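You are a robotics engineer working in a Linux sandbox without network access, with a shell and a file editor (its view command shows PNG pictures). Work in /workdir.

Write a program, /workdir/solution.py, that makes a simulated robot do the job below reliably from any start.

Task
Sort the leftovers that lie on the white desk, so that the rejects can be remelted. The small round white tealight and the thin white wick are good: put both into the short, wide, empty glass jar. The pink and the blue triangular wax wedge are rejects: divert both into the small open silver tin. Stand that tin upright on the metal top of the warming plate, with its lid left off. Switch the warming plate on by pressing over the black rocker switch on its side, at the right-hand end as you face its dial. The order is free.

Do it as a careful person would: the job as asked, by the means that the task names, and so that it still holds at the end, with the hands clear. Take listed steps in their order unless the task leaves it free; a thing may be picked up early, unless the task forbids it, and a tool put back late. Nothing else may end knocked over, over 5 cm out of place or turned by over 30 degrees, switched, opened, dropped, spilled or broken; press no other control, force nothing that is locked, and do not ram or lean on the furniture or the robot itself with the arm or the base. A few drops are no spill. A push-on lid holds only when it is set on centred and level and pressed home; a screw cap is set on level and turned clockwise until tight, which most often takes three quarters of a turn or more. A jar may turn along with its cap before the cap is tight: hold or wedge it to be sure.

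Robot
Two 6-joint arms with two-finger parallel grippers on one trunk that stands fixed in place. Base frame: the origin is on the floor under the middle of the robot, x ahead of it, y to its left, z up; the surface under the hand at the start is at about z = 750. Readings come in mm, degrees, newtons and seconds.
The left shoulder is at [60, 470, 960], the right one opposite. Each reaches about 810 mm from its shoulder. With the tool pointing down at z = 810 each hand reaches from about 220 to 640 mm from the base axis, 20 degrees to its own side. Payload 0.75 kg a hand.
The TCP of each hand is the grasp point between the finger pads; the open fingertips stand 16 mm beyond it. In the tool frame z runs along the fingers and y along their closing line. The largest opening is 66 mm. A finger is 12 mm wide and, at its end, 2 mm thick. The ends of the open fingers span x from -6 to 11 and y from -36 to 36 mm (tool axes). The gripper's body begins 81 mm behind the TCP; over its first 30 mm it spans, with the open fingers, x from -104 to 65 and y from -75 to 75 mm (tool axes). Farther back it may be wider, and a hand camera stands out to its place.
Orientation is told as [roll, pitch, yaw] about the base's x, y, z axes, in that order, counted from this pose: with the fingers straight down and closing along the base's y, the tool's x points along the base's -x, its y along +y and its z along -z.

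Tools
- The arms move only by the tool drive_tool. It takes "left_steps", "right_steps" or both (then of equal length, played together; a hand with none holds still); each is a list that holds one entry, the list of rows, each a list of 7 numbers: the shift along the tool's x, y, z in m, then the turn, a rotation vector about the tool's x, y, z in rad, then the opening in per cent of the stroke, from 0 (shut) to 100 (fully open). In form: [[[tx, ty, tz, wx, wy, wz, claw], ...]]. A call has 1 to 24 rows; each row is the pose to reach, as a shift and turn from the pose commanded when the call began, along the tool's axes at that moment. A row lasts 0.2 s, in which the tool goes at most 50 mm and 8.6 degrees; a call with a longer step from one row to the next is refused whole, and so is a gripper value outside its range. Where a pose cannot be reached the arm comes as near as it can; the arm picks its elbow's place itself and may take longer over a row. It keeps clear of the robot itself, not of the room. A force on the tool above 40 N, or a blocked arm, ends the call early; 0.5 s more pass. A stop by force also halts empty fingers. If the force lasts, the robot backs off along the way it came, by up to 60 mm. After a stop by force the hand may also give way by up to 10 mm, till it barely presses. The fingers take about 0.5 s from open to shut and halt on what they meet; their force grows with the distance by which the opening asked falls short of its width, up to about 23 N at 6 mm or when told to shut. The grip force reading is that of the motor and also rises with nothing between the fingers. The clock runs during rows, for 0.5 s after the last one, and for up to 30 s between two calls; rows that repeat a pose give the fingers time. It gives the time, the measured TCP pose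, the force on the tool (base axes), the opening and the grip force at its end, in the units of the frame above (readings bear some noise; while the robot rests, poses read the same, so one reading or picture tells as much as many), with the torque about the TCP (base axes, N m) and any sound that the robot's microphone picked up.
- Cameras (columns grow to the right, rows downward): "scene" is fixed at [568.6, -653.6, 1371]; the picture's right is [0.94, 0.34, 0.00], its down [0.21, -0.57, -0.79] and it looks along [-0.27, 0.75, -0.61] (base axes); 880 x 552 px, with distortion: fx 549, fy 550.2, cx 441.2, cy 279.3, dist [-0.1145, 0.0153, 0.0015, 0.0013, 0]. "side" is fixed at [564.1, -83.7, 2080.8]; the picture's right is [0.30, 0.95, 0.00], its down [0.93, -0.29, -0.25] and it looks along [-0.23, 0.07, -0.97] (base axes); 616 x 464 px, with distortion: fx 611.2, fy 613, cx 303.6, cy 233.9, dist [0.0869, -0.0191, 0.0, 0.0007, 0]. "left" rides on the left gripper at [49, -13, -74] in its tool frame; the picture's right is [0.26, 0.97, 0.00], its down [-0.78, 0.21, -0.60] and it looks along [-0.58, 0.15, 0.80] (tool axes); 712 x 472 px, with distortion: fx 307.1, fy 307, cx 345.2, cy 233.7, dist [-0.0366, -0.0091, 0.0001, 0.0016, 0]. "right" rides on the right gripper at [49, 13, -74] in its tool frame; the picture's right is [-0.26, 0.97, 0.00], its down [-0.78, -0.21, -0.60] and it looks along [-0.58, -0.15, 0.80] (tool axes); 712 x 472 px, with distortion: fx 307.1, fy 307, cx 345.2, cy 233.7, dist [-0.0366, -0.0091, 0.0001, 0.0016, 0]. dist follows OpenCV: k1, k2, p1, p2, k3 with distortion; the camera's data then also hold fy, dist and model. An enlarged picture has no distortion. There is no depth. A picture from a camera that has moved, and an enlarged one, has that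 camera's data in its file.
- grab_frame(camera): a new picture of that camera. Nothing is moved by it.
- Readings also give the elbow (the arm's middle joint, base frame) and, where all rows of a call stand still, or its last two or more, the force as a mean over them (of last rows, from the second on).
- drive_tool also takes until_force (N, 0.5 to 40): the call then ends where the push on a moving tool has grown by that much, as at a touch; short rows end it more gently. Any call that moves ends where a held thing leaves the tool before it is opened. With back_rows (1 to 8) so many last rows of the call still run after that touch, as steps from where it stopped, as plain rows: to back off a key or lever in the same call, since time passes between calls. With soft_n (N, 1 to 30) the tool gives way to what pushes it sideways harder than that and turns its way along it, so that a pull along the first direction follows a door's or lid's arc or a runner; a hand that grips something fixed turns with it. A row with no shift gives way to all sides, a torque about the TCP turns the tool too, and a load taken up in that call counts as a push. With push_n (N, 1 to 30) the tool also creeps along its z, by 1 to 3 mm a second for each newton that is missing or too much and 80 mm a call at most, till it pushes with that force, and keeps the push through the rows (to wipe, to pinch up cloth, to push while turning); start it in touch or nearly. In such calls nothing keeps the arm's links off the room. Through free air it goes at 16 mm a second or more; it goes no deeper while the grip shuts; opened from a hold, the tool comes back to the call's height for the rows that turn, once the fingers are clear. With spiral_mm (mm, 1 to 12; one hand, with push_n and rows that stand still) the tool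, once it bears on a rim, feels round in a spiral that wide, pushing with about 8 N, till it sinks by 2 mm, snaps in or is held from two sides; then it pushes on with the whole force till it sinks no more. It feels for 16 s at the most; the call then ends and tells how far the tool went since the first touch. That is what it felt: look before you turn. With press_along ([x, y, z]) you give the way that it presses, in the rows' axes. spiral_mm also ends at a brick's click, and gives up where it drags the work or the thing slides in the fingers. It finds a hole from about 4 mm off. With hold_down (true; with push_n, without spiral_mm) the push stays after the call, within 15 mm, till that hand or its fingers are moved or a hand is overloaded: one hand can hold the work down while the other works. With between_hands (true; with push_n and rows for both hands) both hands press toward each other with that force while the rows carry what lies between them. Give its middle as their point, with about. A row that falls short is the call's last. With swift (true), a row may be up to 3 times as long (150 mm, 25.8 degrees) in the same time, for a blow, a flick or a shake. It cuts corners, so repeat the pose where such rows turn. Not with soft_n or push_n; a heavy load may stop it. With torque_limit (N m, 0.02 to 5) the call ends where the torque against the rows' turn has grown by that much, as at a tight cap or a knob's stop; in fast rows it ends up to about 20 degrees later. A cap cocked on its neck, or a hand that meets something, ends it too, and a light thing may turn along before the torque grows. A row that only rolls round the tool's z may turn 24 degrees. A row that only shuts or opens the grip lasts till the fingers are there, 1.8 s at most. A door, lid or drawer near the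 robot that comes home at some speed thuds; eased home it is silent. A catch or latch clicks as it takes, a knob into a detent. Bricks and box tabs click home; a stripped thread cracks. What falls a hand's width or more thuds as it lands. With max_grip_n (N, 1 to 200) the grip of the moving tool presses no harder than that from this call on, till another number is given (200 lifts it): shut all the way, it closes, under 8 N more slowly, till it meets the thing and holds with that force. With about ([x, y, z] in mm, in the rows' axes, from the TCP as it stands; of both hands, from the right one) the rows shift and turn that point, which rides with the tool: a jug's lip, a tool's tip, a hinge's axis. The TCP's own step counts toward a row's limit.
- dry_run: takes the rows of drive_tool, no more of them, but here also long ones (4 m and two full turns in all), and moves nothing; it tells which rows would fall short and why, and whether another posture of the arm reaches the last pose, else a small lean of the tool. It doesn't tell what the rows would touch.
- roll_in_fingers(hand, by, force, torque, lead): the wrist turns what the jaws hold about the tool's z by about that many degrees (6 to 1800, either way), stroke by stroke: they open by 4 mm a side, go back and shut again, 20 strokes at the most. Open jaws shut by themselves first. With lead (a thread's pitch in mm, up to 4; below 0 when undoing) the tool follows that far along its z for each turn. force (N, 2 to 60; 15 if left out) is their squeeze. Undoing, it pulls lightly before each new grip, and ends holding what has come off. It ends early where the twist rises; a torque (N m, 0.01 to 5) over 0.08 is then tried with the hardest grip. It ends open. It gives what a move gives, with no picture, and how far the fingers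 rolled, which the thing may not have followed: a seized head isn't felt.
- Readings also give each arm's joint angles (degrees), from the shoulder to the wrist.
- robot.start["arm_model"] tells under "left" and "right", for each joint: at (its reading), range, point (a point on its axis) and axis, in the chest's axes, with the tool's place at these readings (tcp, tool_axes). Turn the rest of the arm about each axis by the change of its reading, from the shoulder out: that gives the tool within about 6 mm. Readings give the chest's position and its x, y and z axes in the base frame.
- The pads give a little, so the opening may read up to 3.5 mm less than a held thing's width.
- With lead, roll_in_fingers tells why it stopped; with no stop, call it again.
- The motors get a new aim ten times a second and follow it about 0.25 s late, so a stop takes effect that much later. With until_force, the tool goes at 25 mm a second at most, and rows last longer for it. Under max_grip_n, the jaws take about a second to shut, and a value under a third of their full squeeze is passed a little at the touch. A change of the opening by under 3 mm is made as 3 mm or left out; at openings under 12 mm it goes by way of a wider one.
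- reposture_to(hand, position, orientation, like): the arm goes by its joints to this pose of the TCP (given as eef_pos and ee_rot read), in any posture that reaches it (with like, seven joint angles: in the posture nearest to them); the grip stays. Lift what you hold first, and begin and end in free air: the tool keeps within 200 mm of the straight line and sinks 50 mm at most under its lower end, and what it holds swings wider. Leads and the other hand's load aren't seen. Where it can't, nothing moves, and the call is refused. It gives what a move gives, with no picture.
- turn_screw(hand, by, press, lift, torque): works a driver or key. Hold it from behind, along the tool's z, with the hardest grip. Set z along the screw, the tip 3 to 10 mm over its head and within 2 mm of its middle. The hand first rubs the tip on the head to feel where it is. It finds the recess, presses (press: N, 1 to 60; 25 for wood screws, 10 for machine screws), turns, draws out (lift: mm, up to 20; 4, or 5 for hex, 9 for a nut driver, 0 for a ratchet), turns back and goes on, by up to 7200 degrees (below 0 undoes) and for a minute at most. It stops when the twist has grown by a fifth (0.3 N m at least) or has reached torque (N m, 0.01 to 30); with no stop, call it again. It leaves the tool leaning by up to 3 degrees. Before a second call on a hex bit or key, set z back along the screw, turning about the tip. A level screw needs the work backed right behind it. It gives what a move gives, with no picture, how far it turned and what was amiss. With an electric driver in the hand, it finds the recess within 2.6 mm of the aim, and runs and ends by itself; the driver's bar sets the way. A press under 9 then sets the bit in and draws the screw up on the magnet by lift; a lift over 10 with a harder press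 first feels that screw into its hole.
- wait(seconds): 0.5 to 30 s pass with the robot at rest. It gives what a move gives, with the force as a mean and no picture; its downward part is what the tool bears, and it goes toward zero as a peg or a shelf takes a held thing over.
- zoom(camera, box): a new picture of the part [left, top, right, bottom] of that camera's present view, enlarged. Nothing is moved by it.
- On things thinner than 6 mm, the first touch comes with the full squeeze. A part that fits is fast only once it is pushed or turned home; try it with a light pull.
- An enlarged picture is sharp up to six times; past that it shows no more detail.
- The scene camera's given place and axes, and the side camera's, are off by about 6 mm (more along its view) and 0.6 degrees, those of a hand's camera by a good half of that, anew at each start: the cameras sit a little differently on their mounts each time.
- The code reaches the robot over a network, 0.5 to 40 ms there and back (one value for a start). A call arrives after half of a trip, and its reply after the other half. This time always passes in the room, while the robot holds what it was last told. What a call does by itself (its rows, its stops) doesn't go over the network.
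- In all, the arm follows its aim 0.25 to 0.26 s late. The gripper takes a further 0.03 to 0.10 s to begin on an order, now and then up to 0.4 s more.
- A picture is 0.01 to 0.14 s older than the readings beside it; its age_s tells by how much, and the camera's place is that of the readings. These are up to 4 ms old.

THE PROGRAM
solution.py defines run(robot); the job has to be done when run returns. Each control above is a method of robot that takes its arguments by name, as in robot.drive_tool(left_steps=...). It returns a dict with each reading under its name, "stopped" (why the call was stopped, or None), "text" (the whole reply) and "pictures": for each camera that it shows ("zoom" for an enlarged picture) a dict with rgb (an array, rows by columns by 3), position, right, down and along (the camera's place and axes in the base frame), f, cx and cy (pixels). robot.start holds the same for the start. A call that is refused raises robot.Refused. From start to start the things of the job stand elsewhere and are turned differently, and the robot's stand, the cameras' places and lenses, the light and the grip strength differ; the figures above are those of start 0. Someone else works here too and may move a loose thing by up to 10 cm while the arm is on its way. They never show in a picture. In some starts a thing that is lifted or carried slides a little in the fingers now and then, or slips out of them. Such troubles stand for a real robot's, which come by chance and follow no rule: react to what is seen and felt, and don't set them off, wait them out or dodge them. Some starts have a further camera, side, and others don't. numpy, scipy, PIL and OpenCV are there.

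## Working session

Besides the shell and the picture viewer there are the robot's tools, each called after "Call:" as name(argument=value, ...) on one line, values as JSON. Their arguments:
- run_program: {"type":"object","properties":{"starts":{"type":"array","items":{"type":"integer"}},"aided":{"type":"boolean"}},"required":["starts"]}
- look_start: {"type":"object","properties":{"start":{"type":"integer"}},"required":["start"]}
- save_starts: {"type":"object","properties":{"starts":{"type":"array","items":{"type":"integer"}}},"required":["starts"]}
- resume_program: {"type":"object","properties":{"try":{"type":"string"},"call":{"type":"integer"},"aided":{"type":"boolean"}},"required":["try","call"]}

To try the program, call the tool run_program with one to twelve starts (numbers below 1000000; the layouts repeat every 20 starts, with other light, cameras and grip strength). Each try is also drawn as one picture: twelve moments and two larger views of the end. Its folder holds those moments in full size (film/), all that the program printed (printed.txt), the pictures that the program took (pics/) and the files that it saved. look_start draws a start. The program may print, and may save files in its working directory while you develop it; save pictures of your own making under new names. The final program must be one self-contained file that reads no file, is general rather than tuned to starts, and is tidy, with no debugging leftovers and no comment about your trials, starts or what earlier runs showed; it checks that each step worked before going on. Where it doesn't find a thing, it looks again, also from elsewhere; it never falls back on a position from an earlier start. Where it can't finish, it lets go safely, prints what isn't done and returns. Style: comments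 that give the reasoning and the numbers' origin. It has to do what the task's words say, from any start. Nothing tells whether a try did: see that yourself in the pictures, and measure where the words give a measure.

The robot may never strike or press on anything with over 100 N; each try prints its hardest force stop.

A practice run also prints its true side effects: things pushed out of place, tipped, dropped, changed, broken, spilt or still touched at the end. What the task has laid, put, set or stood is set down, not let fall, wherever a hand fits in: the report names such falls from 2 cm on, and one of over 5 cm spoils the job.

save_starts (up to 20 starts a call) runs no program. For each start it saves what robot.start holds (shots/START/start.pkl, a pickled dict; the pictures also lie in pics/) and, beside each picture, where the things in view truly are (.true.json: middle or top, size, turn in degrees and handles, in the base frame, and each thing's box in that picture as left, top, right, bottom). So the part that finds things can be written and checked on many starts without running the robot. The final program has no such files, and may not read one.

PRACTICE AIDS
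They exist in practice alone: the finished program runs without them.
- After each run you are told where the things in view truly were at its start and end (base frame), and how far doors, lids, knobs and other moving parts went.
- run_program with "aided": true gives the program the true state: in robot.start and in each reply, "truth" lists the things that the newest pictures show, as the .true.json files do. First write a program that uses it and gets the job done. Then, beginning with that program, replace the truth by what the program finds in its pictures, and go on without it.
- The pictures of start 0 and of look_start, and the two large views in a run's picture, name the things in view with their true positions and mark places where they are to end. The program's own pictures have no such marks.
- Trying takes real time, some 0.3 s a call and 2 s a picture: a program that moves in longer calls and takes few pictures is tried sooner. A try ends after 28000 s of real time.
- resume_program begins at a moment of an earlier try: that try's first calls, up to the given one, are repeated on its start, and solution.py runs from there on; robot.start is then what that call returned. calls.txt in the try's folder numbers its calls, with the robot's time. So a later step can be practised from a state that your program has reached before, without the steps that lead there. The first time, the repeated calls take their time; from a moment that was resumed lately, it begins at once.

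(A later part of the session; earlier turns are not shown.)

```bash
cd /workdir && cat src/i_job.py
```

```text
# ------------------------------------------------------------------------------------------
# Keeping track of the desk
# ------------------------------------------------------------------------------------------

GOES_INTO = {"tealight": "jar", "wick": "jar", "pink wedge": "tin", "blue wedge": "tin"}
AREA = np.array([[185.0, -440.0], [690.0, 440.0]])      # the part of the desk that is searched
TILES = [(300, -280), (300, 0), (300, 280), (540, -260), (540, -20)]     # the fixed cameras' parts of it
# Where each hand looks down at it: x, y and the lean toward +x. Each sees a strip across the desk.
OVERVIEWS = {"left": [(240, 260, -5), (390, 260, 0), (400, 30, 12), (240, 30, -3)],
             "right": [(240, -250, -5), (400, -250, 0), (560, -230, 18), (300, -40, 3)]}


class Lost(Failed):
    """A thing is not found, however it is looked for."""


def overview(arm, x, y, lean, distance=290.0):
    return backed(tips_at([x, y, DESK], rot_y(-lean) @ tool_axes(arm.chain.sign * 15)), distance)


def looking_down(arm, point, distance):
    """The steepest pose within reach from which a hand's camera sees a point, or None."""
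    for lean in (-8, 10, 25, 40):
        pose = backed(tips_at(point, tool_axes(bearing(point - arm.chain.shoulder), lean)), distance)
        if arm.joints_for(pose) is not None:
            return pose
    return None


def has_moved(name, before, after, distance):
    """Whether any point of a thing lies farther than so many mm apart in two places of it."""
    return np.linalg.norm(before.place(BODIES[name]) - after.place(BODIES[name]), axis=1).max() > distance


class Desk:
    """The arms, the cameras and what is known of the things before them."""

    def __init__(self, robot):
        self.robot = robot
        self.arms = [Arm(robot, side) for side in ("left", "right")]
        self.cameras = [FixedCamera(robot, name) for name in ("scene", "side") if name in robot.start["pictures"]]
        self.plate = None
        self.places = {}        # where things were last seen standing
        self.done = set()
        self.held = None        # (arm, name, grip)

    def prepare(self):
        for arm in self.arms:
            fits = [fit_mount(self.robot.start["pictures"][arm.side], arm.mount, arm.opening)]
            # Dark things behind the fingertips hide part of their outline; the desk does not.
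            for stop in OVERVIEWS[arm.side][::-1]:
                if fits[-1][1] < 0.93:
                    self.move(arm, overview(arm, *stop))
                    picture = self.robot.grab_frame(camera=arm.side)["pictures"][arm.side]
                    fits.append(fit_mount(picture, arm.mount, arm.opening))
            arm.mount, _ = max(fits, key=lambda fit: fit[1])
        self.plate = calibrate(self.arms, self.cameras)
        self.survey()

    def solids(self, without=None):
        solids = [PLANK] + (plate_solids(self.plate) if self.plate else [])
        solids += [solid_of(name, place) for name, place in self.places.items() if name != without]
        if "wick" in self.done and "jar" in self.places:
            solids.append(Drum(self.places["jar"].p, 55, 868.0))    # its end may stand out of the jar
        return solids

    def move(self, arm, pose, within=None):
        """Bring one arm somewhere while the other rests."""
        for other in self.arms:
            if other is not arm:
                self.rest(other)
        arm.travel(pose, self.solids(), 20 if len(arm.load) else 35, within)

    def rest(self, arm):
        if np.linalg.norm(arm.pose.p - arm.rest_pose().p) > 30:
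            arm.travel(arm.rest_pose(), self.solids(), 40)

    def survey(self, again=False):
        """Find all that is still to be handled; again, from nearer and from other places."""
        for arm in self.arms:
            self.rest(arm)
        views = [camera.look(circle(165, DESK, 8) + [x, y, 0], 1.0) for camera in self.cameras for x, y in TILES]
        for arm in self.arms:
            arm.claw = STROKE
            for x, y, lean in OVERVIEWS[arm.side]:
                pose = overview(arm, x + 50 * again, y + 70 * again * arm.chain.sign, lean + 8 * again, 290 - 40 * again)
                if arm.joints_for(pose) is not None:
                    self.move(arm, pose)
                    views.append(arm.look())
        self.places = {}
        for name in LEAST:
            if name not in GOES_INTO or name not in self.done:
                on_plate = [square(self.plate.p, 130, 1.0)] if name == "tin" else []
                place = find(name, views, Area(*AREA, solids=tuple(self.solids())), *on_plate)
                if place:
                    self.places[name] = place

    def seek(self, name, surveys=(False, True)):
        """Make sure that a thing's place is known."""
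        for again in surveys:
            if name not in self.places and not self.held:
                self.survey(again)
        if name not in self.places:
            # With a thing in hand there has been no survey, so it is too early to give up.
            raise (Failed if self.held else Lost)(f"the {name} is not to be seen")

    def spot(self, arm, name):
        """Measure a thing's place with a hand's camera. Returns the view, or None if it has gone."""
        before, view = self.places.pop(name), arm.look()
        foot = before.p if is_level(before) else at_height(before.p, DESK)
        place = find(name, [view], square(foot, 85), near=before)
        if place and apart(place.p, before.p) < (25 if name == "wick" else 12):
            self.places[name] = place
            return view
        if self.held:
            self.follow_up(arm, name, before.p)
        return None

    def follow_up(self, arm, name, last):
        """Look for a vessel round its last place, low enough for what is held to take no harm."""
        views = []
        for shift in ((0, 0, 0), (0, 80, 0), (70, 0, 0), (0, -80, 0), (-50, 0, 0)):
            pose = looking_down(arm, last + shift, 200 + 50 * (self.held[1] == "wick"))
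            if pose:
                self.move(arm, pose)
                views.append(arm.look())
        views += [camera.look(last + circle(165, 0, 8), 1.0) for camera in self.cameras]
        place = find(name, views, square(last, 160, 1.0, self.solids() if last[2] == DESK else ()))
        if place:
            self.places[name] = place

    def has_arrived(self, name):
        """Look from above whether a thing is in its vessel, or the tin on the plate's metal top."""
        vessel = GOES_INTO.get(name, name)
        for _ in range(3):
            self.seek(vessel)
            rim = self.places[vessel].p + UP * VESSELS[vessel].rim
            arms = sorted(self.arms, key=lambda arm: apart(arm.pose.p, rim))
            arm = next((arm for arm in arms if looking_down(arm, rim, 80)), None)
            if arm is None:
                raise Failed(f"no hand can look into the {vessel}")
            arm.claw = STROKE
            self.move(arm, looking_down(arm, rim, 80))
            view = self.spot(arm, vessel)
            if view and name == "tin":
                # The top is 200 by 104 mm and the tin's foot 72 mm across.
                return bool(np.all(np.abs(self.plate.local(self.places[name].p)) < [64, 16, 1]))
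            if view:
                return lies_inside(name, view, self.places[vessel].p)
        raise Failed(f"the {vessel} was not where the hand looked for it")


# ------------------------------------------------------------------------------------------
# The job
# ------------------------------------------------------------------------------------------

HOVER = 65.0        # from this far back along the tool the camera sees a thing whole, above the fingers
HIGH_HOVER = 100.0  # and from this far its neighbours too
THIN = 12.0         # a thing no wider than this is mostly hidden by the fingers that hold it
# The steps in their order, each with what should be done before it. The wick would be in the
# tealight's way, and the plate stays cold while hands work over it.
STEPS = {"tealight": (), "wick": ("tealight",), "pink wedge": (), "blue wedge": (),
         "tin": ("pink wedge", "blue wedge"), "switch": ("tin",)}


def lookout(release, rim, name):
    """The pose from which the loaded hand checks the vessel."""
    return backed(tips_at(rim, release.R), 115 if name == "wick" else HOVER)


class Job(Desk):
    """Plans and carries out the steps."""
    trouble = None      # what the last step that failed met with

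    def target(self, name):
        """The point that a thing's releases are counted from."""
        if name == "tin":
            return self.plate.p
        return self.places[GOES_INTO[name]].p + UP * VESSELS[GOES_INTO[name]].rim

    def plan_release(self, arm, name, grip, spot=None):
        """The best release at the thing's goal or, given a spot, on the desk there; and its cost."""
        target, vessel = (self.target(name), GOES_INTO.get(name)) if spot is None else (spot, None)
        options = releases_into(name, grip, VESSELS[vessel]) if vessel else releases_level(grip)
        points = gripper_points(grip.opening)
        solids = [solid for solid in self.solids(vessel) if not (isinstance(solid, Drum) and apart(solid.centre, target) < 1)]

        def extra(release):
            pose = release.tool.moved(target)
            poses = [pose, pose.moved(45 * UP)] + ([lookout(pose, target, name)] if vessel else [])
            return strain(arm, poses, points, solids)

        return cheapest(options, extra)

    def plan_grip(self, arm, name, spot):
        """The arm's best grip on a thing that is then to go to its goal or the spot; and its cost."""
        place, solids, onward = self.places[name], self.solids(name), {}

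        def extra(grip):
            pose = place.then(grip.tool)
            poses = [pose, pose.moved(-4 * UP), backed(pose, 30), backed(pose, HIGH_HOVER), pose.moved(40 * UP)]
            cost = strain(arm, poses, gripper_points(grip.opening), solids)
            # Grips that hold the thing alike are released alike.
            alike = tuple(np.round(grip.tool.local(np.zeros(3)) / 4)) + (grip.lean,)
            if cost < np.inf and alike not in onward:
                onward[alike] = self.plan_release(arm, name, grip, spot)[1]
            return cost + onward.get(alike, np.inf)

        return cheapest(grips(name, place), extra)

    def plan(self, name):
        """The arm and the grip for a thing, and a spot on the desk if it must be gripped anew there."""
        for spot in [None] + self.free_spots(name):
            (grip, _), arm = min(((self.plan_grip(arm, name, spot), arm) for arm in self.arms),
                                 key=lambda option: option[0][1])
            if grip:
                return arm, grip, spot
        raise Failed(f"no hand fits round the {name} where it lies")

    def free_spots(self, name):
        """A few bare places on the desk, the most open and those that both arms reach first."""
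        solids, need = self.solids(name), np.hypot(*BODIES[name].T[:2]).max() + 15
        spots = [np.array([x, y, DESK]) for x in range(250, 471, 20) for y in range(-260, 261, 20)]
        room = [clearance(spot, solids, need + 45) for spot in spots]
        chosen = []
        for spot, gap in sorted(zip(spots, room), key=lambda pair: 0.2 * apart(pair[0], [300, 0]) - pair[1]):
            if gap > need and len(chosen) < 4 and all(apart(spot, other) > 70 for other in chosen):
                chosen.append(spot)
        return chosen

    def plan_press(self):
        """The arm that reaches the switch, and its pose when it just touches the rocker."""
        arm, points = self.arms[1], gripper_points(0.0)
        behind_tips = points[points[:, 2] < TIP[2] - 14]

        def extra(press):
            pose = self.plate.then(press.tool)
            poses = [pose, backed(pose, HOVER), pose.moved(-6 * self.plate.R[:, 0]), pose.moved(24 * self.plate.R[:, 0])]
            return strain(arm, poses, behind_tips, self.solids())

        press, _ = cheapest(presses(), extra)
        if press is None:
            raise Failed("the right hand cannot reach the switch")
        return arm, self.plate.then(press.tool)

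    def approach(self, name):
        """Bring a hand over a thing, making sure from afar and from close by that it is still there."""
        def confirmed(leeway):
            planned = self.places[name]
            return (self.spot(arm, name) and not has_moved(name, planned, self.places[name], leeway)
                    and arm.joints_for(self.places[name].then(grip.tool).moved(-4 * UP), 4) is not None)

        for _ in range(5):
            self.seek(name)
            self.seek(GOES_INTO.get(name, name))
            arm, grip, spot = self.plan(name)
            arm.claw = grip.opening
            self.move(arm, backed(self.places[name].then(grip.tool), HIGH_HOVER))
            if confirmed(8):
                hover = arm.pose
                arm.slide(backed(self.places[name].then(grip.tool), 22))
                if confirmed(5):
                    return arm, grip, spot
                arm.slide(hover)
        raise Failed(f"the {name} was not where the hand looked for it")

    def pick(self, name):
        """Take a thing and lift it. Returns the spot to set it down at, if not at its goal."""
        arm, grip, spot = self.approach(name)
        place = self.places.pop(name)
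        pose = place.then(grip.tool)
        if name in ("tealight", "tin") or not is_level(place):
            arm.slide(pose, 8, within=1.5)
        else:
            arm.touch(pose)
            # Tilted fingers would leave the desk as they shut, so these keep pressing on it.
            if abs(pose.R[2, 1]) < 0.1:
                arm.ease()
        self.hold(arm, name, grip)
        arm.grip(0)
        self.check_width()
        arm.slide(pose.moved(35 * UP), 8)
        self.measure_hold()
        return spot

    def hold(self, arm, name, grip):
        self.held, arm.load = (arm, name, grip), grip.tool.local(BODIES[name])

    def let_go(self, opening):
        arm = self.held[0]
        self.held, arm.load = None, NO_LOAD
        arm.grip(opening)

    def check_width(self):
        arm, name, grip = self.held
        # The pads give, so the opening reads less than the thing; shut on nothing it reads zero.
        if not max(grip.width - 7, 0.5) < arm.opening < grip.width + 4:
            raise Failed(f"the fingers are {arm.opening:.1f} mm apart on the {name}, not {grip.width:.0f}")

    def measure_hold(self):
        """A wedge passes the tin's neck with little to spare, so see how it lies in the fingers."""
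        arm, name, grip = self.held
        self.check_width()
        if "wedge" in name and grip.width > THIN:
            arm.load = NO_LOAD
            view = arm.look().within(arm.pose.then(grip.tool.inverse()))
            place = find(name, [view], square(np.zeros(3), 70, 1.0))
            if place and not has_moved(name, ORIGIN, place, 20):
                grip = grip._replace(tool=place.inverse().then(grip.tool))
            self.hold(arm, name, grip)

    def over_vessel(self):
        """Carry the held thing to just over its vessel; returns the pose to let it go at."""
        vessel = GOES_INTO[self.held[1]]
        for _ in range(6):
            self.seek(vessel)
            arm, name, grip = self.held
            release, _ = self.plan_release(arm, name, grip)
            if release is None:
                raise Failed(f"the {arm.side} hand cannot bring the {name} to the {vessel}")
            planned, rim = self.places[vessel], self.target(name)
            self.move(arm, lookout(release.tool.moved(rim), rim, name))
            self.measure_hold()
            if (not self.spot(arm, vessel) or has_moved(vessel, planned, self.places[vessel], 6)
                    or has_moved(name, grip.tool.inverse(), self.held[2].tool.inverse(), 3)):
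                continue
            measured, rim = self.places[vessel], self.target(name)
            pose = release.tool.moved(rim)
            arm.travel(pose.moved(UP * (rim[2] + 12 - pose.place(arm.points())[:, 2].min())),
                       self.solids(), 15, within=1.2)
            # From here the load hides half of the rim, and the leaning hand with the wick all of
            # it. So this look only tells that the vessel is still there.
            if name == "wick" or self.spot(arm, vessel):
                self.places[vessel] = measured
                return pose
        raise Failed(f"the {vessel} was not where the hand looked for it")

    def put_in(self):
        pose = self.over_vessel()
        arm, name, _ = self.held
        self.check_width()
        if name == "wick":
            # With its tab at the far wall, beside the tealight, it lies lowest across the jar.
            # It goes there once it is through the mouth and before it can touch the tealight.
            tab, tips = pose.place([arm.load[0], TIP])
            way = unit(at_height(tab - tips, 0))
            arm.slide(pose.moved(20 * UP), 7)
            pose = pose.moved(way * np.clip(25 - (tab - self.places["jar"].p) @ way, 0, 30))
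            arm.slide(pose.moved(20 * UP), 7)
        arm.slide(pose.moved(UP), 7)
        width = arm.opening
        self.let_go(width + 1.5 + LET_GO[name][0])
        if width < THIN:
            arm.slide(backed(arm.pose, 30), 8)
        else:
            # Fingers that have opened against the rim would lift the vessel, so they shut a
            # little before they rise. If they cannot, the thing is still between them.
            arm.grip(width - 12)
            if arm.opening > width - 6:
                arm.slide(arm.pose.moved(5 * UP))
                arm.grip(width + 8)
                arm.grip(width - 12)
        arm.slide(arm.pose.moved(45 * UP), 10)

    def set_down(self, spot=None):
        """Stand the held thing on the plate, or on the desk at the spot."""
        arm, name, grip = self.held
        release, _ = self.plan_release(arm, name, grip, spot)
        if release is None:
            raise Failed(f"the {arm.side} hand cannot set the {name} down")
        pose = release.tool.moved(self.target(name) if spot is None else spot)
        self.move(arm, pose.moved(22 * UP))
        self.check_width()
        arm.touch(pose)
        arm.ease()
        self.let_go(grip.opening)
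        self.places[name] = Pose(at_height(arm.pose.then(grip.tool.inverse()).p, self.target(name)[2] if spot is None else DESK),
                                 pose.R @ grip.tool.R.T)
        arm.slide(arm.pose.moved(30 * UP), 8)

    def deliver(self, name):
        for _ in range(3):
            if name not in self.places:
                self.survey()
            # A thing that slipped over its vessel may have fallen into it.
            if name not in self.places and name in GOES_INTO and self.has_arrived(name):
                return
            self.seek(name, surveys=[True])
            spot = self.pick(name)
            if spot is None and name in GOES_INTO:
                self.put_in()
            else:
                self.set_down(spot)
            if spot is None and self.has_arrived(name):
                return
        raise Failed(f"the {name} is not seen at its goal")

    def press_rocker(self, aside):
        """Press the rocker's upper half, aiming so many mm beside its middle."""
        arm, pose = self.plan_press()
        inward = -self.plate.R[:, 0]
        arm.claw = 0.0
        for distance in (HOVER, HIGH_HOVER):
            self.move(arm, backed(pose, distance))
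            shift = panel_shift(arm.look(), self.plate)
            if shift is not None:
                break
        else:
            raise Failed("the switch's panel is not to be seen")
        pose = aim = pose.moved(shift + aside * self.plate.R[:, 1])
        # A run-up sets every joint moving the way that it goes on in the press.
        arm.slide(pose.moved(-24 * inward), 10)
        arm.slide(pose.moved(-7 * inward), 6)
        arm.heard = ""
        # The rocker snaps over when the arm is held back by about 5 mm, a few newtons.
        for depth in range(-5, 14, 2):
            miss = pose.p - arm.pose.p
            if "click" in arm.heard or miss @ inward + depth - 2 > 9:
                break
            aim = aim.moved(0.5 * np.clip(miss - inward * (miss @ inward), -2, 2))
            arm.slide(aim.moved(depth * inward), onward=True)
        # Its lower half now stands out, and the tips dip as the joints turn back: so away and up.
        arm.slide(pose.moved(7 * UP - 15 * inward), 8)
        arm.slide(backed(pose, HOVER))

    def switch_on(self):
        arm, lamp = self.arms[1], self.plate.then(LAMP)
        # Tips that slide off the rocker would do so again from the same aim.
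        for aside in (0.0, -2.5, 2.5):
            self.press_rocker(aside)
            self.move(arm, vantage(arm, lamp.p, *VANTAGES[0]))
            if lamp_is_lit(arm.look(lamp.place(circle(50, 0, 8))), self.plate):
                return
        raise Failed("the POWER lamp is not lit")

    def recover(self):
        """After a mishap: stand a thing that is still held on the desk, and lift the hands clear."""
        if self.held:
            arm, name, grip = self.held
            arm.feel()
            if arm.opening > 0.5 and arm.pose.place(arm.load)[:, 2].min() > DESK + 12:
                with self.reporting(f"setting the {name} down again"):
                    arm.slide(arm.pose.moved(15 * UP))
                    spots = [spot for spot in self.free_spots(name) if self.plan_release(arm, name, grip, spot)[0]]
                    self.set_down(spots[0] if spots else at_height(arm.pose.p, DESK))
            if self.held:
                self.let_go(grip.opening)
        for arm in self.arms:
            if arm.pose.p[2] < 960:
                with self.reporting(f"lifting the {arm.side} hand"):
                    arm.slide(backed(arm.pose, 25), 8)
                    arm.slide(arm.pose.moved(30 * UP))

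    @contextlib.contextmanager
    def reporting(self, step):
        """Print why a step failed and go on; whatever the trouble, a hand must still let go safely."""
        try:
            yield
        except Exception as trouble:
            self.trouble = trouble
            print(f"{step}: {trouble}")

    def attempt(self, step):
        for _ in range(3):
            with self.reporting(step):
                self.switch_on() if step == "switch" else self.deliver(step)
                self.done.add(step)
                return
            hopeless = isinstance(self.trouble, Lost)
            with self.reporting("recovering"):
                self.recover()
            if hopeless:
                return

    def work(self):
        """Go through the steps in rounds. After the first a step no longer waits for others,
        since what it clears away may be what hinders them."""
        for waits in (True, False, False):
            todo = [step for step in STEPS if step not in self.done]
            for step in todo:
                if not waits or self.done.issuperset(STEPS[step]):
                    self.attempt(step)
            # The tin has stood unwatched since it was set down.
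            if todo and "tin" in self.done:
                with self.reporting("tin"):
                    if not self.has_arrived("tin"):
                        self.done.remove("tin")


def run(robot):
    job = Job(robot)
    with job.reporting("getting ready"):
        job.prepare()
        job.work()
    for arm in job.arms:
        with job.reporting("clearing the hands"):
            job.rest(arm)
    left = [step for step in STEPS if step not in job.done]
    print("Not done: " + ", ".join(left) if left else "All done.")
```

```bash
cd /workdir && cat src/g_find.py
```

```text
# ------------------------------------------------------------------------------------------
# Finding things. Every view is redrawn from above at the height of the edge that is sought,
# so one outline fits all cameras, and what lies at another height does not add up.
# ------------------------------------------------------------------------------------------

def circle(radius, z, count=24):
    angles = np.linspace(0, 2 * np.pi, count, endpoint=False)
    return np.column_stack([radius * np.cos(angles), radius * np.sin(angles), np.full(count, float(z))])


# Outlines in each thing's own frame, whose origin lies under its middle where it stands.
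# A wedge's tip points along y; the wick's tab is at its -x end.
WEDGE = np.array([[3, 19.5], [-3, 19.5], [-13.3, -5.5], [-12.3, -7], [-17.5, -19.3],
                  [17.5, -19.3], [12.3, -7], [13.3, -5.5]])
ON_EDGE = Pose(np.array([0.0, 3.0, 19.3]), rot_x(90))     # a wedge on its base, from the spot under it
WICK_TAB, WICK_END = np.array([-55.0, 0, 7.3]), np.array([55.0, 0, 1.3])
# The round things' sharp edges: the radii at each height.
RINGS = {"tin": {50: (29.5, 32.7), 40: (35.0,)}, "jar": {88: (36.5, 39.8), 4: (38.3,)},
         "lid": {11: (35.4,)}, "tealight": {16: (19.0,)}}


def is_level(place):
    """Whether a thing lies as it usually does. After a fall it may not."""
    return place.R[2, 2] > 0.9


class Sighting(NamedTuple):
    place: Pose
    score: float


class Area(NamedTuple):
    """Where to search: a box on a level, at step mm to the pixel, and outside of some solids."""
    low: np.ndarray
    high: np.ndarray
    level: float = DESK
    step: float = 1.0
    solids: tuple = ()

    def round(self, middle, reach, step):
        """The square about a point, on the same level and outside of the same solids."""
        return self._replace(low=middle[:2] - reach, high=middle[:2] + reach, step=step)

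    def gather(self, views, z, measure):
        """A measure of the views' sheets at z above the level, summed; and how many saw each place."""
        size = np.ceil((self.high - self.low) / self.step).astype(int)
        total, count = np.zeros((*size, 2), np.float32), np.zeros(size, np.float32)
        for view in views:
            shown = np.argwhere(view.sheet(self.low, self.high, self.level + z, 8 * self.step).seen) * 8
            if len(shown) < 6:
                continue
            first, last = np.maximum(shown.min(axis=0) - 8, 0), np.minimum(shown.max(axis=0) + 8, size)
            sheet = view.sheet(self.low + self.step * first, self.low + self.step * (last - 0.5),
                               self.level + z, self.step)
            if sheet.seen.any():
                total[first[0]:last[0], first[1]:last[1]] += measure(sheet) * sheet.seen[..., None]
                count[first[0]:last[0], first[1]:last[1]] += sheet.seen
        return total, count

    def best(self, score, yaw=0.0, rim=0.0):
        """The highest peak of a map over this area, no nearer than rim to its border."""
        spots, heights = peaks(score, 7 / self.step, 0.0)
        spots = at_height(self.low + self.step * spots, self.level)
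        good = np.all((spots[:, :2] > self.low + rim) & (spots[:, :2] < self.high - rim), axis=1)
        for solid in self.solids:
            good &= solid.beside(spots) > 8
        if not good.any():
            return Sighting(ORIGIN, 0.0)
        return Sighting(Pose(spots[good][0], rot_z(yaw)), float(heights[good][0]))


def square(middle, reach, step=0.5, solids=()):
    """The area about a point, on that point's level."""
    return Area(middle[:2] - reach, middle[:2] + reach, middle[2], step, tuple(solids))


def strongest(sightings):
    return max(sightings, key=lambda sighting: sighting.score)


def smooth(image, sigma):
    return cv2.GaussianBlur(np.asarray(image, np.float32), (0, 0), sigma)


def disc(radius):
    return cv2.getStructuringElement(cv2.MORPH_ELLIPSE, (2 * round(radius) + 1,) * 2)


def correlate(image, kernel):
    return cv2.filter2D(np.asarray(image, np.float32), -1, kernel, borderType=cv2.BORDER_CONSTANT)


def edge_field(sheet):
    """The sharp edges' directions as cosine and sine of twice the angle, each about 1 strong.

    Glass and metal are darker or lighter than the desk as the light falls, so neither the
    sign nor the size of an edge counts.
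    """
    tone = smooth(cv2.log(sheet.rgb + 15), 0.7)
    dx, dy = (cv2.Sobel(tone, -1, *order, scale=1 / (8 * sheet.step)) for order in ((0, 1), (1, 0)))
    xx, yy, xy = (cv2.transform(part, np.full((1, 3), 1 / 3)) for part in (dx * dx, dy * dy, dx * dy))
    grain = 3 * np.median((xx + yy)[sheet.seen][::7]) + 0.006 ** 2
    gain = sheet.seen / (cv2.dilate(xx + yy, disc(1 / sheet.step)) + grain)
    field = np.dstack([(xx - yy) * gain, 2 * xy * gain]).astype(np.float32)
    # Soft shadows give the same direction over a broad band, which this takes out.
    return 3 * (field - smooth(field, 2.5 / sheet.step))


def stencil(outlines, step):
    """Closed outlines drawn for correlation: two planes like an edge field's, and their weight."""
    half = int(max(np.abs(outline).max() for outline in outlines) / step) + 5
    planes = np.zeros((2 * half + 1, 2 * half + 1, 3), np.float32)
    for outline in outlines:
        for a, b in zip(outline, np.roll(outline, 1, axis=0)):
            length, twice = np.linalg.norm(b - a), np.radians(2 * bearing(b - a))
            points = np.linspace(a, b, int(3 * length / step) + 2)
            cells = tuple(np.rint(points / step + half).astype(int).T)
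            np.add.at(planes, cells, np.array([-np.cos(twice), -np.sin(twice), 1]) * length / len(points))
    return smooth(planes * len(outlines) / planes[..., 2].sum(), 0.5 / step)


@functools.lru_cache(maxsize=32)
def ring_stencil(radii, step):
    return stencil([circle(radius, 0, 90)[:, :2] for radius in radii], step)


@functools.lru_cache(maxsize=256)
def wedge_stencil(yaw, step):
    return stencil([WEDGE @ rot_z(yaw)[:2, :2].T], step)


def oblong(length, width, yaw=0.0):
    return np.array([[1, 1], [-1, 1], [-1, -1], [1, -1]]) * [length / 2, width / 2] @ rot_z(yaw)[:2, :2].T


def match(field, count, planes):
    """How well an outline fits at each place, and how much of it is seen there."""
    fit = correlate(field[..., 0], planes[..., 0]) + correlate(field[..., 1], planes[..., 1])
    return np.array([fit, correlate(count, planes[..., 2])])


def ring_map(name, views, area):
    fit, seen = sum(match(*area.gather(views, z, edge_field), ring_stencil(radii, area.step))
                    for z, radii in RINGS[name].items())
    # A short arc, or one view among many, fits all sorts of things: what is not seen counts against.
    return fit / (seen + (0.15 + 0.1 * len(views)) * sum(map(len, RINGS[name].values())))


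def tints(sheet):
    """Red over green and green over blue as logarithms, counted from the desk's own tint."""
    tone = cv2.log(smooth(sheet.rgb, 0.7) + 15)
    bright = tone[sheet.seen][::7]
    tone -= np.median(bright[bright[:, 1] >= np.percentile(bright[:, 1], 60)], axis=0)
    return tone[..., 0] - tone[..., 1], tone[..., 1] - tone[..., 2]


def wax_colours(sheet):
    """0 to 1: how like the pink and the blue wax each pixel is.

    Wood is as red as the pink but yellower, and the heat gun is far redder.
    """
    red, yellow = tints(sheet)
    return np.dstack([np.clip((depth - 1.5 * np.abs(yellow) - 0.03) / 0.1, 0, 1) * (depth < 0.75)
                      for depth in (red, -red)])


def wax_map(name, views, area, z=6.0):
    colours, count = area.gather(views, z, wax_colours)
    return colours[..., int(name == "blue wedge")] / (count + 0.1)


def fit_flat_wedge(views, area):
    field, count = area.gather(views, 6.0, edge_field)
    maps = ((match(field, count, wedge_stencil(yaw, area.step)), yaw) for yaw in range(0, 360, 3))
    return strongest(area.best(fit / (seen + 0.25), yaw, 27) for (fit, seen), yaw in maps)


def patch(outline, step):
    """A filled outline drawn for correlation, which then gives the mean over it."""
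    half = int(np.abs(outline).max() / step) + 1
    corners = np.int32(np.rint(outline[:, ::-1] / step + half))
    filled = cv2.fillConvexPoly(np.zeros((2 * half + 1,) * 2, np.float32), corners, 1)
    return filled / filled.sum()


def fit_wedge_on_edge(name, views, area):
    """A wedge that stands on an edge shows its colour in a strip at every height, to all views."""
    layers = {z: smooth(wax_map(name, views, area, z), 1 / area.step) for z in (0, 9, 18, 27, 36)}
    maps = ((np.mean([correlate(colour, patch(oblong(35 - 0.75 * z, 6, yaw), area.step))
                      for z, colour in layers.items()], axis=0), yaw) for yaw in range(0, 180, 5))
    place, share = strongest(area.best(share, yaw, 18) for share, yaw in maps)
    # Half of that share is about what a flat wedge's outline scores.
    return Sighting(place.then(ON_EDGE), share / 2)


def find_wedge(name, views, area, near):
    """First by its colour, which fills a spot but little of what lies round it; then by its shape."""
    colour = wax_map(name, views, area)
    blob = area.best(smooth(colour, 7 / area.step) - smooth(colour, 21 / area.step))
    if blob.score < 0.15:
        return Sighting(ORIGIN, 0.0)
    area = area.round(blob.place.p, 40, 0.5)
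    flat = fit_flat_wedge(views, area)
    # To one camera a wedge on an edge may look like a flat one, and scores up to 0.33 as such.
    least = LEAST[name] if near is None or is_level(near) else 0.45
    return flat if flat.score > least else fit_wedge_on_edge(name, views, area)


def thin_lines(sheet):
    """Two maps: of thin lines yellower or darker than the light ground beside them, and of dark spots."""
    brush, broad = disc(3.5 / sheet.step), np.ones((2 * int(10 / sheet.step) + 1,) * 2)
    shade, yellow = cv2.log(smooth(sheet.rgb[..., 2], 0.7) + 15), sum(tints(sheet))
    ground = cv2.morphologyEx(shade, cv2.MORPH_CLOSE, brush)
    # The gap between the plank and the desk shows the floor as a thin yellow line, too.
    light = ground > np.percentile(shade[sheet.seen][::7], 80) - 0.7
    light = cv2.erode(np.uint8(light), brush, borderValue=0)
    lines = 0
    for sign, least in ((ground - shade, 0.04), (cv2.morphologyEx(yellow, cv2.MORPH_TOPHAT, brush), 0.02)):
        grain = np.median(sign[sheet.seen][::7])
        lines = lines + 0.5 * np.tanh((sign - grain) / (least + 3 * grain))
    return np.dstack([lines * light, np.tanh(cv2.morphologyEx(shade, cv2.MORPH_BLACKHAT, broad) / 0.3)])


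@functools.lru_cache(maxsize=512)
def wick_stencil(yaw, step):
    """The wick's line less the bare desk beside it and beyond its ends; and the line alone."""
    half = int(66 / step)
    grid = step * (np.moveaxis(np.indices((2 * half + 1,) * 2), 0, -1) - half)
    along, across = np.abs(np.moveaxis(grid @ rot_z(yaw)[:2, :2], -1, 0))
    line = np.exp(-0.5 * (across / max(1.1, step)) ** 2)
    within, beyond = line * (along < 55), line * (np.abs(along - 60) < 5)
    beside = np.exp(-0.5 * ((across - 8) / 2) ** 2) * (along < 45)
    return np.dstack([(within - beyond) / within.sum() - beside / beside.sum(), within / within.sum()]).astype(np.float32)


def fit_wick(views, area, yaws, rim=0.0):
    """The best fit of the wick's line at one of these turns; which end is the tab is left open."""
    lines, count = area.gather(views, 4.3, thin_lines)
    lines = lines[..., 0] / np.maximum(count, 1)
    stencils = ((wick_stencil(yaw, area.step), yaw) for yaw in yaws)
    return strongest(area.best(correlate(lines, planes[..., 0]) / (0.3 + 0.7 * correlate(count > 0, planes[..., 1])),
                               yaw, rim) for planes, yaw in stencils)


def wick_near(views, area, place):
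    """The wick, if it lies within 25 mm and 14 degrees of this place."""
    yaw = round(bearing(place.R[:, 0]))
    place, score = fit_wick(views, area.round(place.p, 90, 0.7), range(yaw - 14, yaw + 15), 65)
    if not score:
        return Sighting(place, score)
    near = area.round(place.p, 80, 1.0)
    dark, count = near.gather(views, WICK_TAB[2], thin_lines)
    # The tab is a grey disc of 14 mm; the free end has bare desk on both sides.
    beside = np.array([[x, y, 0] for x in range(50, 61) for y in (-6, -5, -4, -3, 3, 4, 5, 6)])
    ends = (place.place([-beside, beside])[..., :2] - near.low)[..., ::-1]
    tab, other = sample(dark[..., 1] / np.maximum(count, 1), ends).mean(axis=1)
    turned = other > tab + 0.05 and sample(count, ends).min() > 0.5
    return Sighting(Pose(place.p, place.R @ rot_z(180 * turned)), score)


def find_wick(views, area):
    rough = fit_wick(views, area._replace(step=1.5), range(0, 180, 4))
    return wick_near(views, area, rough.place) if rough.score else rough


# The least score that counts as a sighting: above what shadows and other things' edges give.
# Big things come first, for each one that is found is ruled out as a place for the rest.
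LEAST = {"jar": 0.14, "tin": 0.14, "lid": 0.17, "tealight": 0.22, "pink wedge": 0.3, "blue wedge": 0.3,
         "wick": 0.38}


def find(name, views, *areas, near=None):
    """A thing's place in one of the areas, or None. Near is the place that it is expected at."""
    def sight(area):
        if name in RINGS:
            return area.best(ring_map(name, views, area))
        if name == "wick":
            return wick_near(views, area, near) if near else find_wick(views, area)
        return find_wedge(name, views, area, near)

    place, score = strongest(map(sight, areas))
    return place if score > LEAST[name] else None


def lies_inside(name, view, foot):
    """Whether a view from above shows a thing in the vessel that stands at foot."""
    if name == "tealight":
        # A ring near the middle of the jar's 7 mm thick floor, and white against that grey floor.
        area = square(foot + 7 * UP, 60)
        place, score = area.best(ring_map(name, [view], area), rim=40)
        wax, floor = (np.median(sample(view.grey, view.project(place.place(circle(r, 16))))) for r in (14, 23))
        return score > LEAST[name] and wax > 1.15 * floor
    if name == "wick":
        # All of the jar's own edges are round, and the wick runs straight through its middle.
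        area = square(foot, 60)
        field, count = area.gather([view], 50, edge_field)
        maps = (match(field, count, stencil([oblong(50, 2.8, yaw)], area.step)) for yaw in range(0, 180, 3))
        return max(area.best(fit / (seen + 0.25), rim=42).score for fit, seen in maps) > 0.3
    # A tenth of a wedge's 780 square mm, seen through the tin's mouth.
    area = square(foot, 85)
    colour = wax_map(name, [view], area, 50)
    mouth = np.hypot(*(np.indices(colour.shape) * area.step - 85)) < 28
    return colour[mouth].sum() * area.step ** 2 > 78


# Two upright faces of the plate's housing, as frames with x down and z out of the face:
# at the middle of the black panel round the rocker, and at the POWER lamp beside the dial.
PANEL = Pose(np.array([154.0, 20.3, -57.7]), np.array([[0.0, 0, 1], [0, 1, 0], [-1, 0, 0]]))
LAMP = Pose(np.array([-93.5, -81.0, -65.0]), np.array([[0.0, 1, 0], [0, 0, -1], [-1, 0, 0]]))


def panel_shift(view, plate):
    """How far the switch's panel is seen from where the plate's frame puts it; None if unseen."""
    face, area = plate.then(PANEL), square(np.zeros(3), 50)
    field, count = area.gather([view.within(face)], 0, edge_field)
    fit, seen = match(field, count, stencil([oblong(37.5, 61.5)], area.step))
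    place, score = area.best(fit / (seen + 0.25), rim=40)
    return face.R @ place.p if score > 0.45 else None


def lamp_is_lit(view, plate):
    """Unlit the lamp is dark red, a third as green as the light housing; lit it outshines it."""
    green = view.within(plate.then(LAMP)).sheet([-30, -30], [30, 30], 0, 0.5).rgb[..., 1]
    distance = np.hypot(*(np.indices(green.shape) * 0.5 - 30))
    return np.median(green[distance < 3.5]) > 0.75 * np.percentile(green[distance > 12], 90)
```

```bash
cd /workdir && cat src/h_plan.py src/d_room.py
```

```text
# ------------------------------------------------------------------------------------------
# Choosing how to take a thing and how to let it go
# ------------------------------------------------------------------------------------------

# Points on each thing, in its own frame.
BODIES = {
    "tealight": np.vstack([circle(19, 0), circle(19, 16)]),
    "wick": np.vstack([np.linspace(WICK_TAB, WICK_END, 23), WICK_TAB + circle(7, 0, 8)[:, ::-1]]),
    "pink wedge": np.vstack([at_height(WEDGE, 0), at_height(WEDGE, 6)]),
    "blue wedge": np.vstack([at_height(WEDGE, 0), at_height(WEDGE, 6)]),
    "tin": np.vstack([circle(36, 0), circle(36, 38), circle(32, 50)]),
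    "jar": np.vstack([circle(40, 0), circle(40, 88)]),
    "lid": np.vstack([circle(36, 0), circle(36, 11)]),
}


class Vessel(NamedTuple):
    inner: float        # the radius at which the fingers meet the mouth
    rim: float          # above its foot
    depth: float        # how far below the rim a thing may be held, over what already lies in there


VESSELS = {"jar": Vessel(34.5, 88.0, 62.0), "tin": Vessel(28.6, 50.0, 33.0)}
# How much wider than a thing the fingers open to let it go, and the room left beside them then.
LET_GO = {"tealight": (3.0, 0.0), "wick": (9.0, 3.0), "pink wedge": (5.0, 1.2), "blue wedge": (5.0, 1.2)}


def solid_of(name, place):
    body = place.place(BODIES[name])
    if name == "wick":
        return Slab(place, (-56, 56), (-5, 5), body[:, 2].max())
    return Drum(place.p, np.hypot(*(body - place.p).T[:2]).max(), body[:, 2].max())


def tool_axes(yaw, lean=0.0, tilt=0.0):
    """The fingers close square to the heading yaw and point lean degrees from down toward it.

    A tilt about that heading makes one finger lower than the other.
    """
    return rot_z(yaw) @ rot_x(tilt) @ TOOL_DOWN @ rot_y(-lean)


def tips_at(point, axes):
    return Pose(np.asarray(point, float) - axes @ TIP, axes)


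def backed(pose, distance):
    return pose.moved(-distance * pose.R[:, 2])


class Grip(NamedTuple):
    tool: Pose          # in the thing's frame
    lean: float
    width: float        # of the thing between the fingers
    opening: float      # of the fingers on the way there
    cost: float


LEANS = (0, 10, -10, 20, -20, 28, 36, 44)


def grips(name, place):
    """All the ways to take a thing. A lean costs something but lets an arm reach farther."""
    def grip(x, y, z, yaw, lean, width, spare, cost=0.0, tilt=0.0):
        # Leaning or tilting lowers one corner of the tips; that corner is kept at z.
        axes = tool_axes(yaw, lean, tilt)
        drop = ((TIP - finger_section(0, width + spare, 1)) @ axes[2], (TIP - finger_section(0, width + spare, -1)) @ axes[2])
        cost += 0.3 * abs(lean) + 0.8 * abs(tilt) + 0.8 * (18 - spare)
        return Grip(tips_at([x, y, z + np.max(drop)], axes), lean, width, width + spare, cost)

    if name == "tealight":
        # By its top 5 mm, so that it hangs as far as can be into the jar.
        return [grip(0, 0, 11 - abs(lean) / 10, yaw, lean, 38, spare)
                for yaw, lean, spare in itertools.product(range(0, 360, 15), LEANS, (18, 10))]
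    if name == "tin":
        # Too wide for the fingers, so by the wall of its neck, one finger inside.
        return [grip(*(side * 31 * heading(yaw + 90))[:2], 39, yaw, lean, 2, 18)
                for yaw, lean, side in itertools.product(range(0, 360, 15), LEANS, (-1, 1))]
    if name == "wick":
        # Near the free end, the fingers pointing toward the tab: that is part of the turn
        # which brings the wick upright over the jar.
        # Close beside the plank the hand has to tilt away from it.
        return [grip(x, 0, 0.3, yaw, lean * sign, 2.5, 12 if tilt else 18,
                     0.4 * abs(lean - 25) - 0.3 * abs(lean) + 0.3 * abs(x - (14 if tilt else 28)), tilt)
                for x, lean, (yaw, sign), tilt in itertools.product(
                    (28, 40, 14, 0, -14), (35, 25, 15, 5, -5, -15, -25), ((180, 1), (0, -1)),
                    (0, 12, -12, 20, -20, 28, -28))]
    if not is_level(place):
        # A wedge on an edge: by its faces, a little above its centre of weight.
        upright = [grip(0, 0, 15, yaw + twist, lean, 6, spare, abs(twist) / 2)
                   for yaw, twist, lean, spare in itertools.product((0, 180), (0, -20, 20), LEANS, (22, 14))]
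        return [grip._replace(tool=ON_EDGE.inverse().then(grip.tool)) for grip in upright]
    # A flat wedge: one finger flat on a side, the other on the corner opposite.
    lines = [(0, 0, 0, 39, 0), (-2.1, -12.0, -69.5, 34.5, 6), (2.1, -12.0, 69.5, 34.5, 6)]
    return [grip(x, y, 0.3, yaw + flip + twist, lean, width, spare, cost + abs(twist) / 2)
            for (x, y, yaw, width, cost), flip, twist, lean, spare
            in itertools.product(lines, (0, 180), (0, -10, 10), LEANS, (18, 10))]


def strain(arm, poses, points, solids):
    """How awkward these tool poses are; infinite if one is out of reach or touches a solid."""
    q = arm.joints_for(poses[0])
    if q is None or any(arm.joints_for(pose) is None for pose in poses[1:]):
        return np.inf
    gap = clearance(np.array([pose.place(points) for pose in poses]), solids)
    if gap < 3 or poses[0].place(HAND_BODY)[:, 2].min() < DESK + 10:
        return np.inf
    return (0.5 * max(0, 58 - q[2]) + 0.3 * max(0, 30 - q[4]) + 0.05 * abs(q[3]) + 0.02 * abs(q[5])
            + 1.5 * max(0, 14 - gap))


def deepest(points, axes, vessel, margin):
    """Where the TCP is, from the middle of the rim, when these tool points are deepest in a vessel.

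    The fingers are wedges and stop at the rim long before their tips are down.
    """
    shifts = np.arange(-70, 70.1, 2)[:, None] * unit(np.cross(axes[:, 1], UP))
    turned = points @ axes.T
    outside = np.linalg.norm(turned[None, :, :2] + shifts[:, None, :2], axis=2) > vessel.inner - margin
    height = np.maximum(np.where(outside, 1 - turned[:, 2], -np.inf).max(axis=1),
                        -vessel.depth - turned[:, 2].min())
    best = np.nonzero(height < height.min() + 0.4)[0]
    best = best[len(best) // 2]
    return shifts[best] + UP * height[best]


class Release(NamedTuple):
    """A tool pose, counted from the middle of a vessel's rim or from where a thing is to stand."""
    tool: Pose
    cost: float


def fine_fingers(opening):
    return np.vstack([finger_section(up, opening, side) for up in range(0, 60) for side in (-1, 1)])


def releases_into(name, grip, vessel):
    """The ways to hold a thing so gripped low in a vessel. The lower it is, the less it falls."""
    load = grip.tool.local(BODIES[name])
    wider, margin = LET_GO[name]
    points = np.vstack([fine_fingers(grip.width + wider), HAND_BODY, load])
    if name == "wick":
        # Tab first and steep enough to go in: it is longer than the jar is wide.
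        sign = np.sign(load[0, 0])
        leans = [(grip.lean + sign * steep, 0.5 * (70 - steep)) for steep in (70, 62, 55, 50)]
    else:
        leans = [(lean, 0.6 * abs(lean - grip.lean)) for lean in LEANS if abs(lean - grip.lean) <= 20]
    out = []
    for lean, cost in leans:
        axes = tool_axes(0, lean)
        tool = Pose(deepest(points, axes, vessel, margin), axes)
        hang = tool.place(load)[:, 2]
        if abs(lean) <= 60 and hang.mean() < (-5 if name == "wick" else 0):
            low = hang.min() if name == "wick" else hang.mean()
            out.append(Release(tool, cost + 0.2 * abs(lean) + low))
    least = min((release.cost for release in out), default=0)
    return [Release(Pose(np.zeros(3), rot_z(yaw)).then(tool), cost - least)
            for (tool, cost), yaw in itertools.product(out, range(0, 360, 15))]


def releases_level(grip):
    """The ways to set a thing so gripped down as it stood: any turn about the upright."""
    return [Release(Pose(np.zeros(3), rot_z(yaw)).then(grip.tool), 0.0) for yaw in range(0, 360, 15)]


def cheapest(options, extra_cost):
    """The option with the least sum of its own cost and the extra one, and that sum."""
    best, least = None, np.inf
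    for option in sorted(options, key=lambda option: option.cost):
        if option.cost >= least:
            break
        total = option.cost + extra_cost(option)
        if total < least:
            best, least = option, total
    return best, least


# The rocker is 11 by 19 mm. This point of the plate's frame is 4 mm under its raised upper end.
ROCKER = np.array([161.6, 8.6, -50.5])


class Press(NamedTuple):
    tool: Pose          # in the plate's frame, just touching the rocker
    cost: float


def presses():
    """The ways to touch the rocker with the upper edge of the shut fingertips.

    Square to the plate's end is best, but the switch is at the limit of the right arm's reach,
    and pointing more along the arm makes it longer.
    """
    edge, out = finger_section(0, 0, 1)[3], []
    for skew, lean in itertools.product((0, 10, 20, 30, 40, 50), (35, 45, 55, 62, 70)):
        axes = tool_axes(180 - skew, lean)
        out.append(Press(Pose(ROCKER - axes @ edge, axes), 0.25 * skew + 0.3 * abs(lean - 45)))
    return out


# ------------------------------------------------------------------------------------------
# The shapes of the gripper and of what it must keep clear of
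# ------------------------------------------------------------------------------------------

STROKE = 66.0
TIP = np.array([3.6, 0.0, 16.3])    # midway between the fingertips' ends, in the tool frame


def finger_section(up, opening, side):
    """A finger's four corners, up mm above its end: near and far from the camera, outer first.

    The fingers are wedges. The slopes are those of their outline in the hand cameras.
    """
    near, far = 8.5 + 0.22 * up, -1.2 - 0.34 * up
    outer, inner = opening / 2 + 2.6 + 0.39 * min(up, 62), opening / 2 + 0.09 * up
    return np.array([[x, side * y, TIP[2] - up] for y in (outer, inner) for x in (near, far)])


def block(*spans):
    """Points on the faces of a box, about 20 mm apart."""
    ticks = [np.linspace(a, b, 2 + int((b - a) / 20)) for a, b in spans]
    points = np.array(list(itertools.product(*ticks)))
    return points[np.any((points == points.min(axis=0)) | (points == points.max(axis=0)), axis=1)]


# The rail, the camera, the bracket opposite the camera and the wrist.
HAND_BODY = np.vstack([block((-45, 30), (-75, 75), (-110, -81)), block((28, 68), (-36, 36), (-95, -60)),
                       block((-128, -65), (-28, 28), (-135, -92)), block((-45, 45), (-45, 45), (-240, -110))])


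@functools.lru_cache(maxsize=64)
def gripper_points(opening):
    sections = [finger_section(up, opening, side) for up in range(0, 97, 6) for side in (-1, 1)]
    outer_middles = [section[:2].mean(axis=0) for section in sections]
    return np.vstack(sections + outer_middles + [HAND_BODY])


class Slab(NamedTuple):
    """An upright box: a span along each level axis of a frame, and its top."""
    frame: Pose
    along: tuple
    across: tuple
    top: float

    def beside(self, points):
        x, y, _ = self.frame.local(points).T
        x, y = np.maximum(self.along[0] - x, x - self.along[1]), np.maximum(self.across[0] - y, y - self.across[1])
        return np.hypot(np.maximum(x, 0), np.maximum(y, 0)) + np.minimum(np.maximum(x, y), 0)


class Drum(NamedTuple):
    """An upright cylinder."""
    centre: np.ndarray
    radius: float
    top: float

    def beside(self, points):
        return np.hypot(points[..., 0] - self.centre[0], points[..., 1] - self.centre[1]) - self.radius


def clearance(points, solids, enough=20.0):
    """The least distance from the points to the solids, up to enough; below zero inside one."""
    points, least = points.reshape(-1, 3), enough
    middle = points.mean(axis=0)
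    extent = np.abs(points[:, :2] - middle[:2]).max() * 1.42
    for solid in solids:
        low = points[points[:, 2] < solid.top + least] if solid.beside(middle) < extent + least else []
        if len(low):
            beside, above = solid.beside(low), low[:, 2] - solid.top
            gap = np.hypot(np.maximum(beside, 0), np.maximum(above, 0)) + np.minimum(np.maximum(beside, above), 0)
            least = min(least, float(gap.min()))
    return least


# The plank that carries both arms juts out over the desk's near edge.
PLANK = Slab(ORIGIN, (-200, 178), (-700, 700), 834.0)

# The warming plate in its own frame: the origin is the middle of its metal top, x runs to the
# switch's end and y away from the dial.
PLATE_TOP = 862.0
HOLES = np.array([[(i - 5.5) * 12.09, (j - 2) * 12.2, 0] for i in range(12) for j in range(5)])


def plate_solids(plate):
    """Its housing, top and dial, the heat gun beside it, and the carton and stock behind it."""
    return [Slab(plate, (-140, 158), (-81, 81), 843.0), Slab(plate, (-100, 100), (-52, 52), PLATE_TOP),
            Slab(plate, (0, 45), (-98, -80), 815.0), Slab(plate, (-430, -160), (-70, 70), 812.0),
            Slab(plate, (-400, 400), (135, 600), 985.0)]
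```

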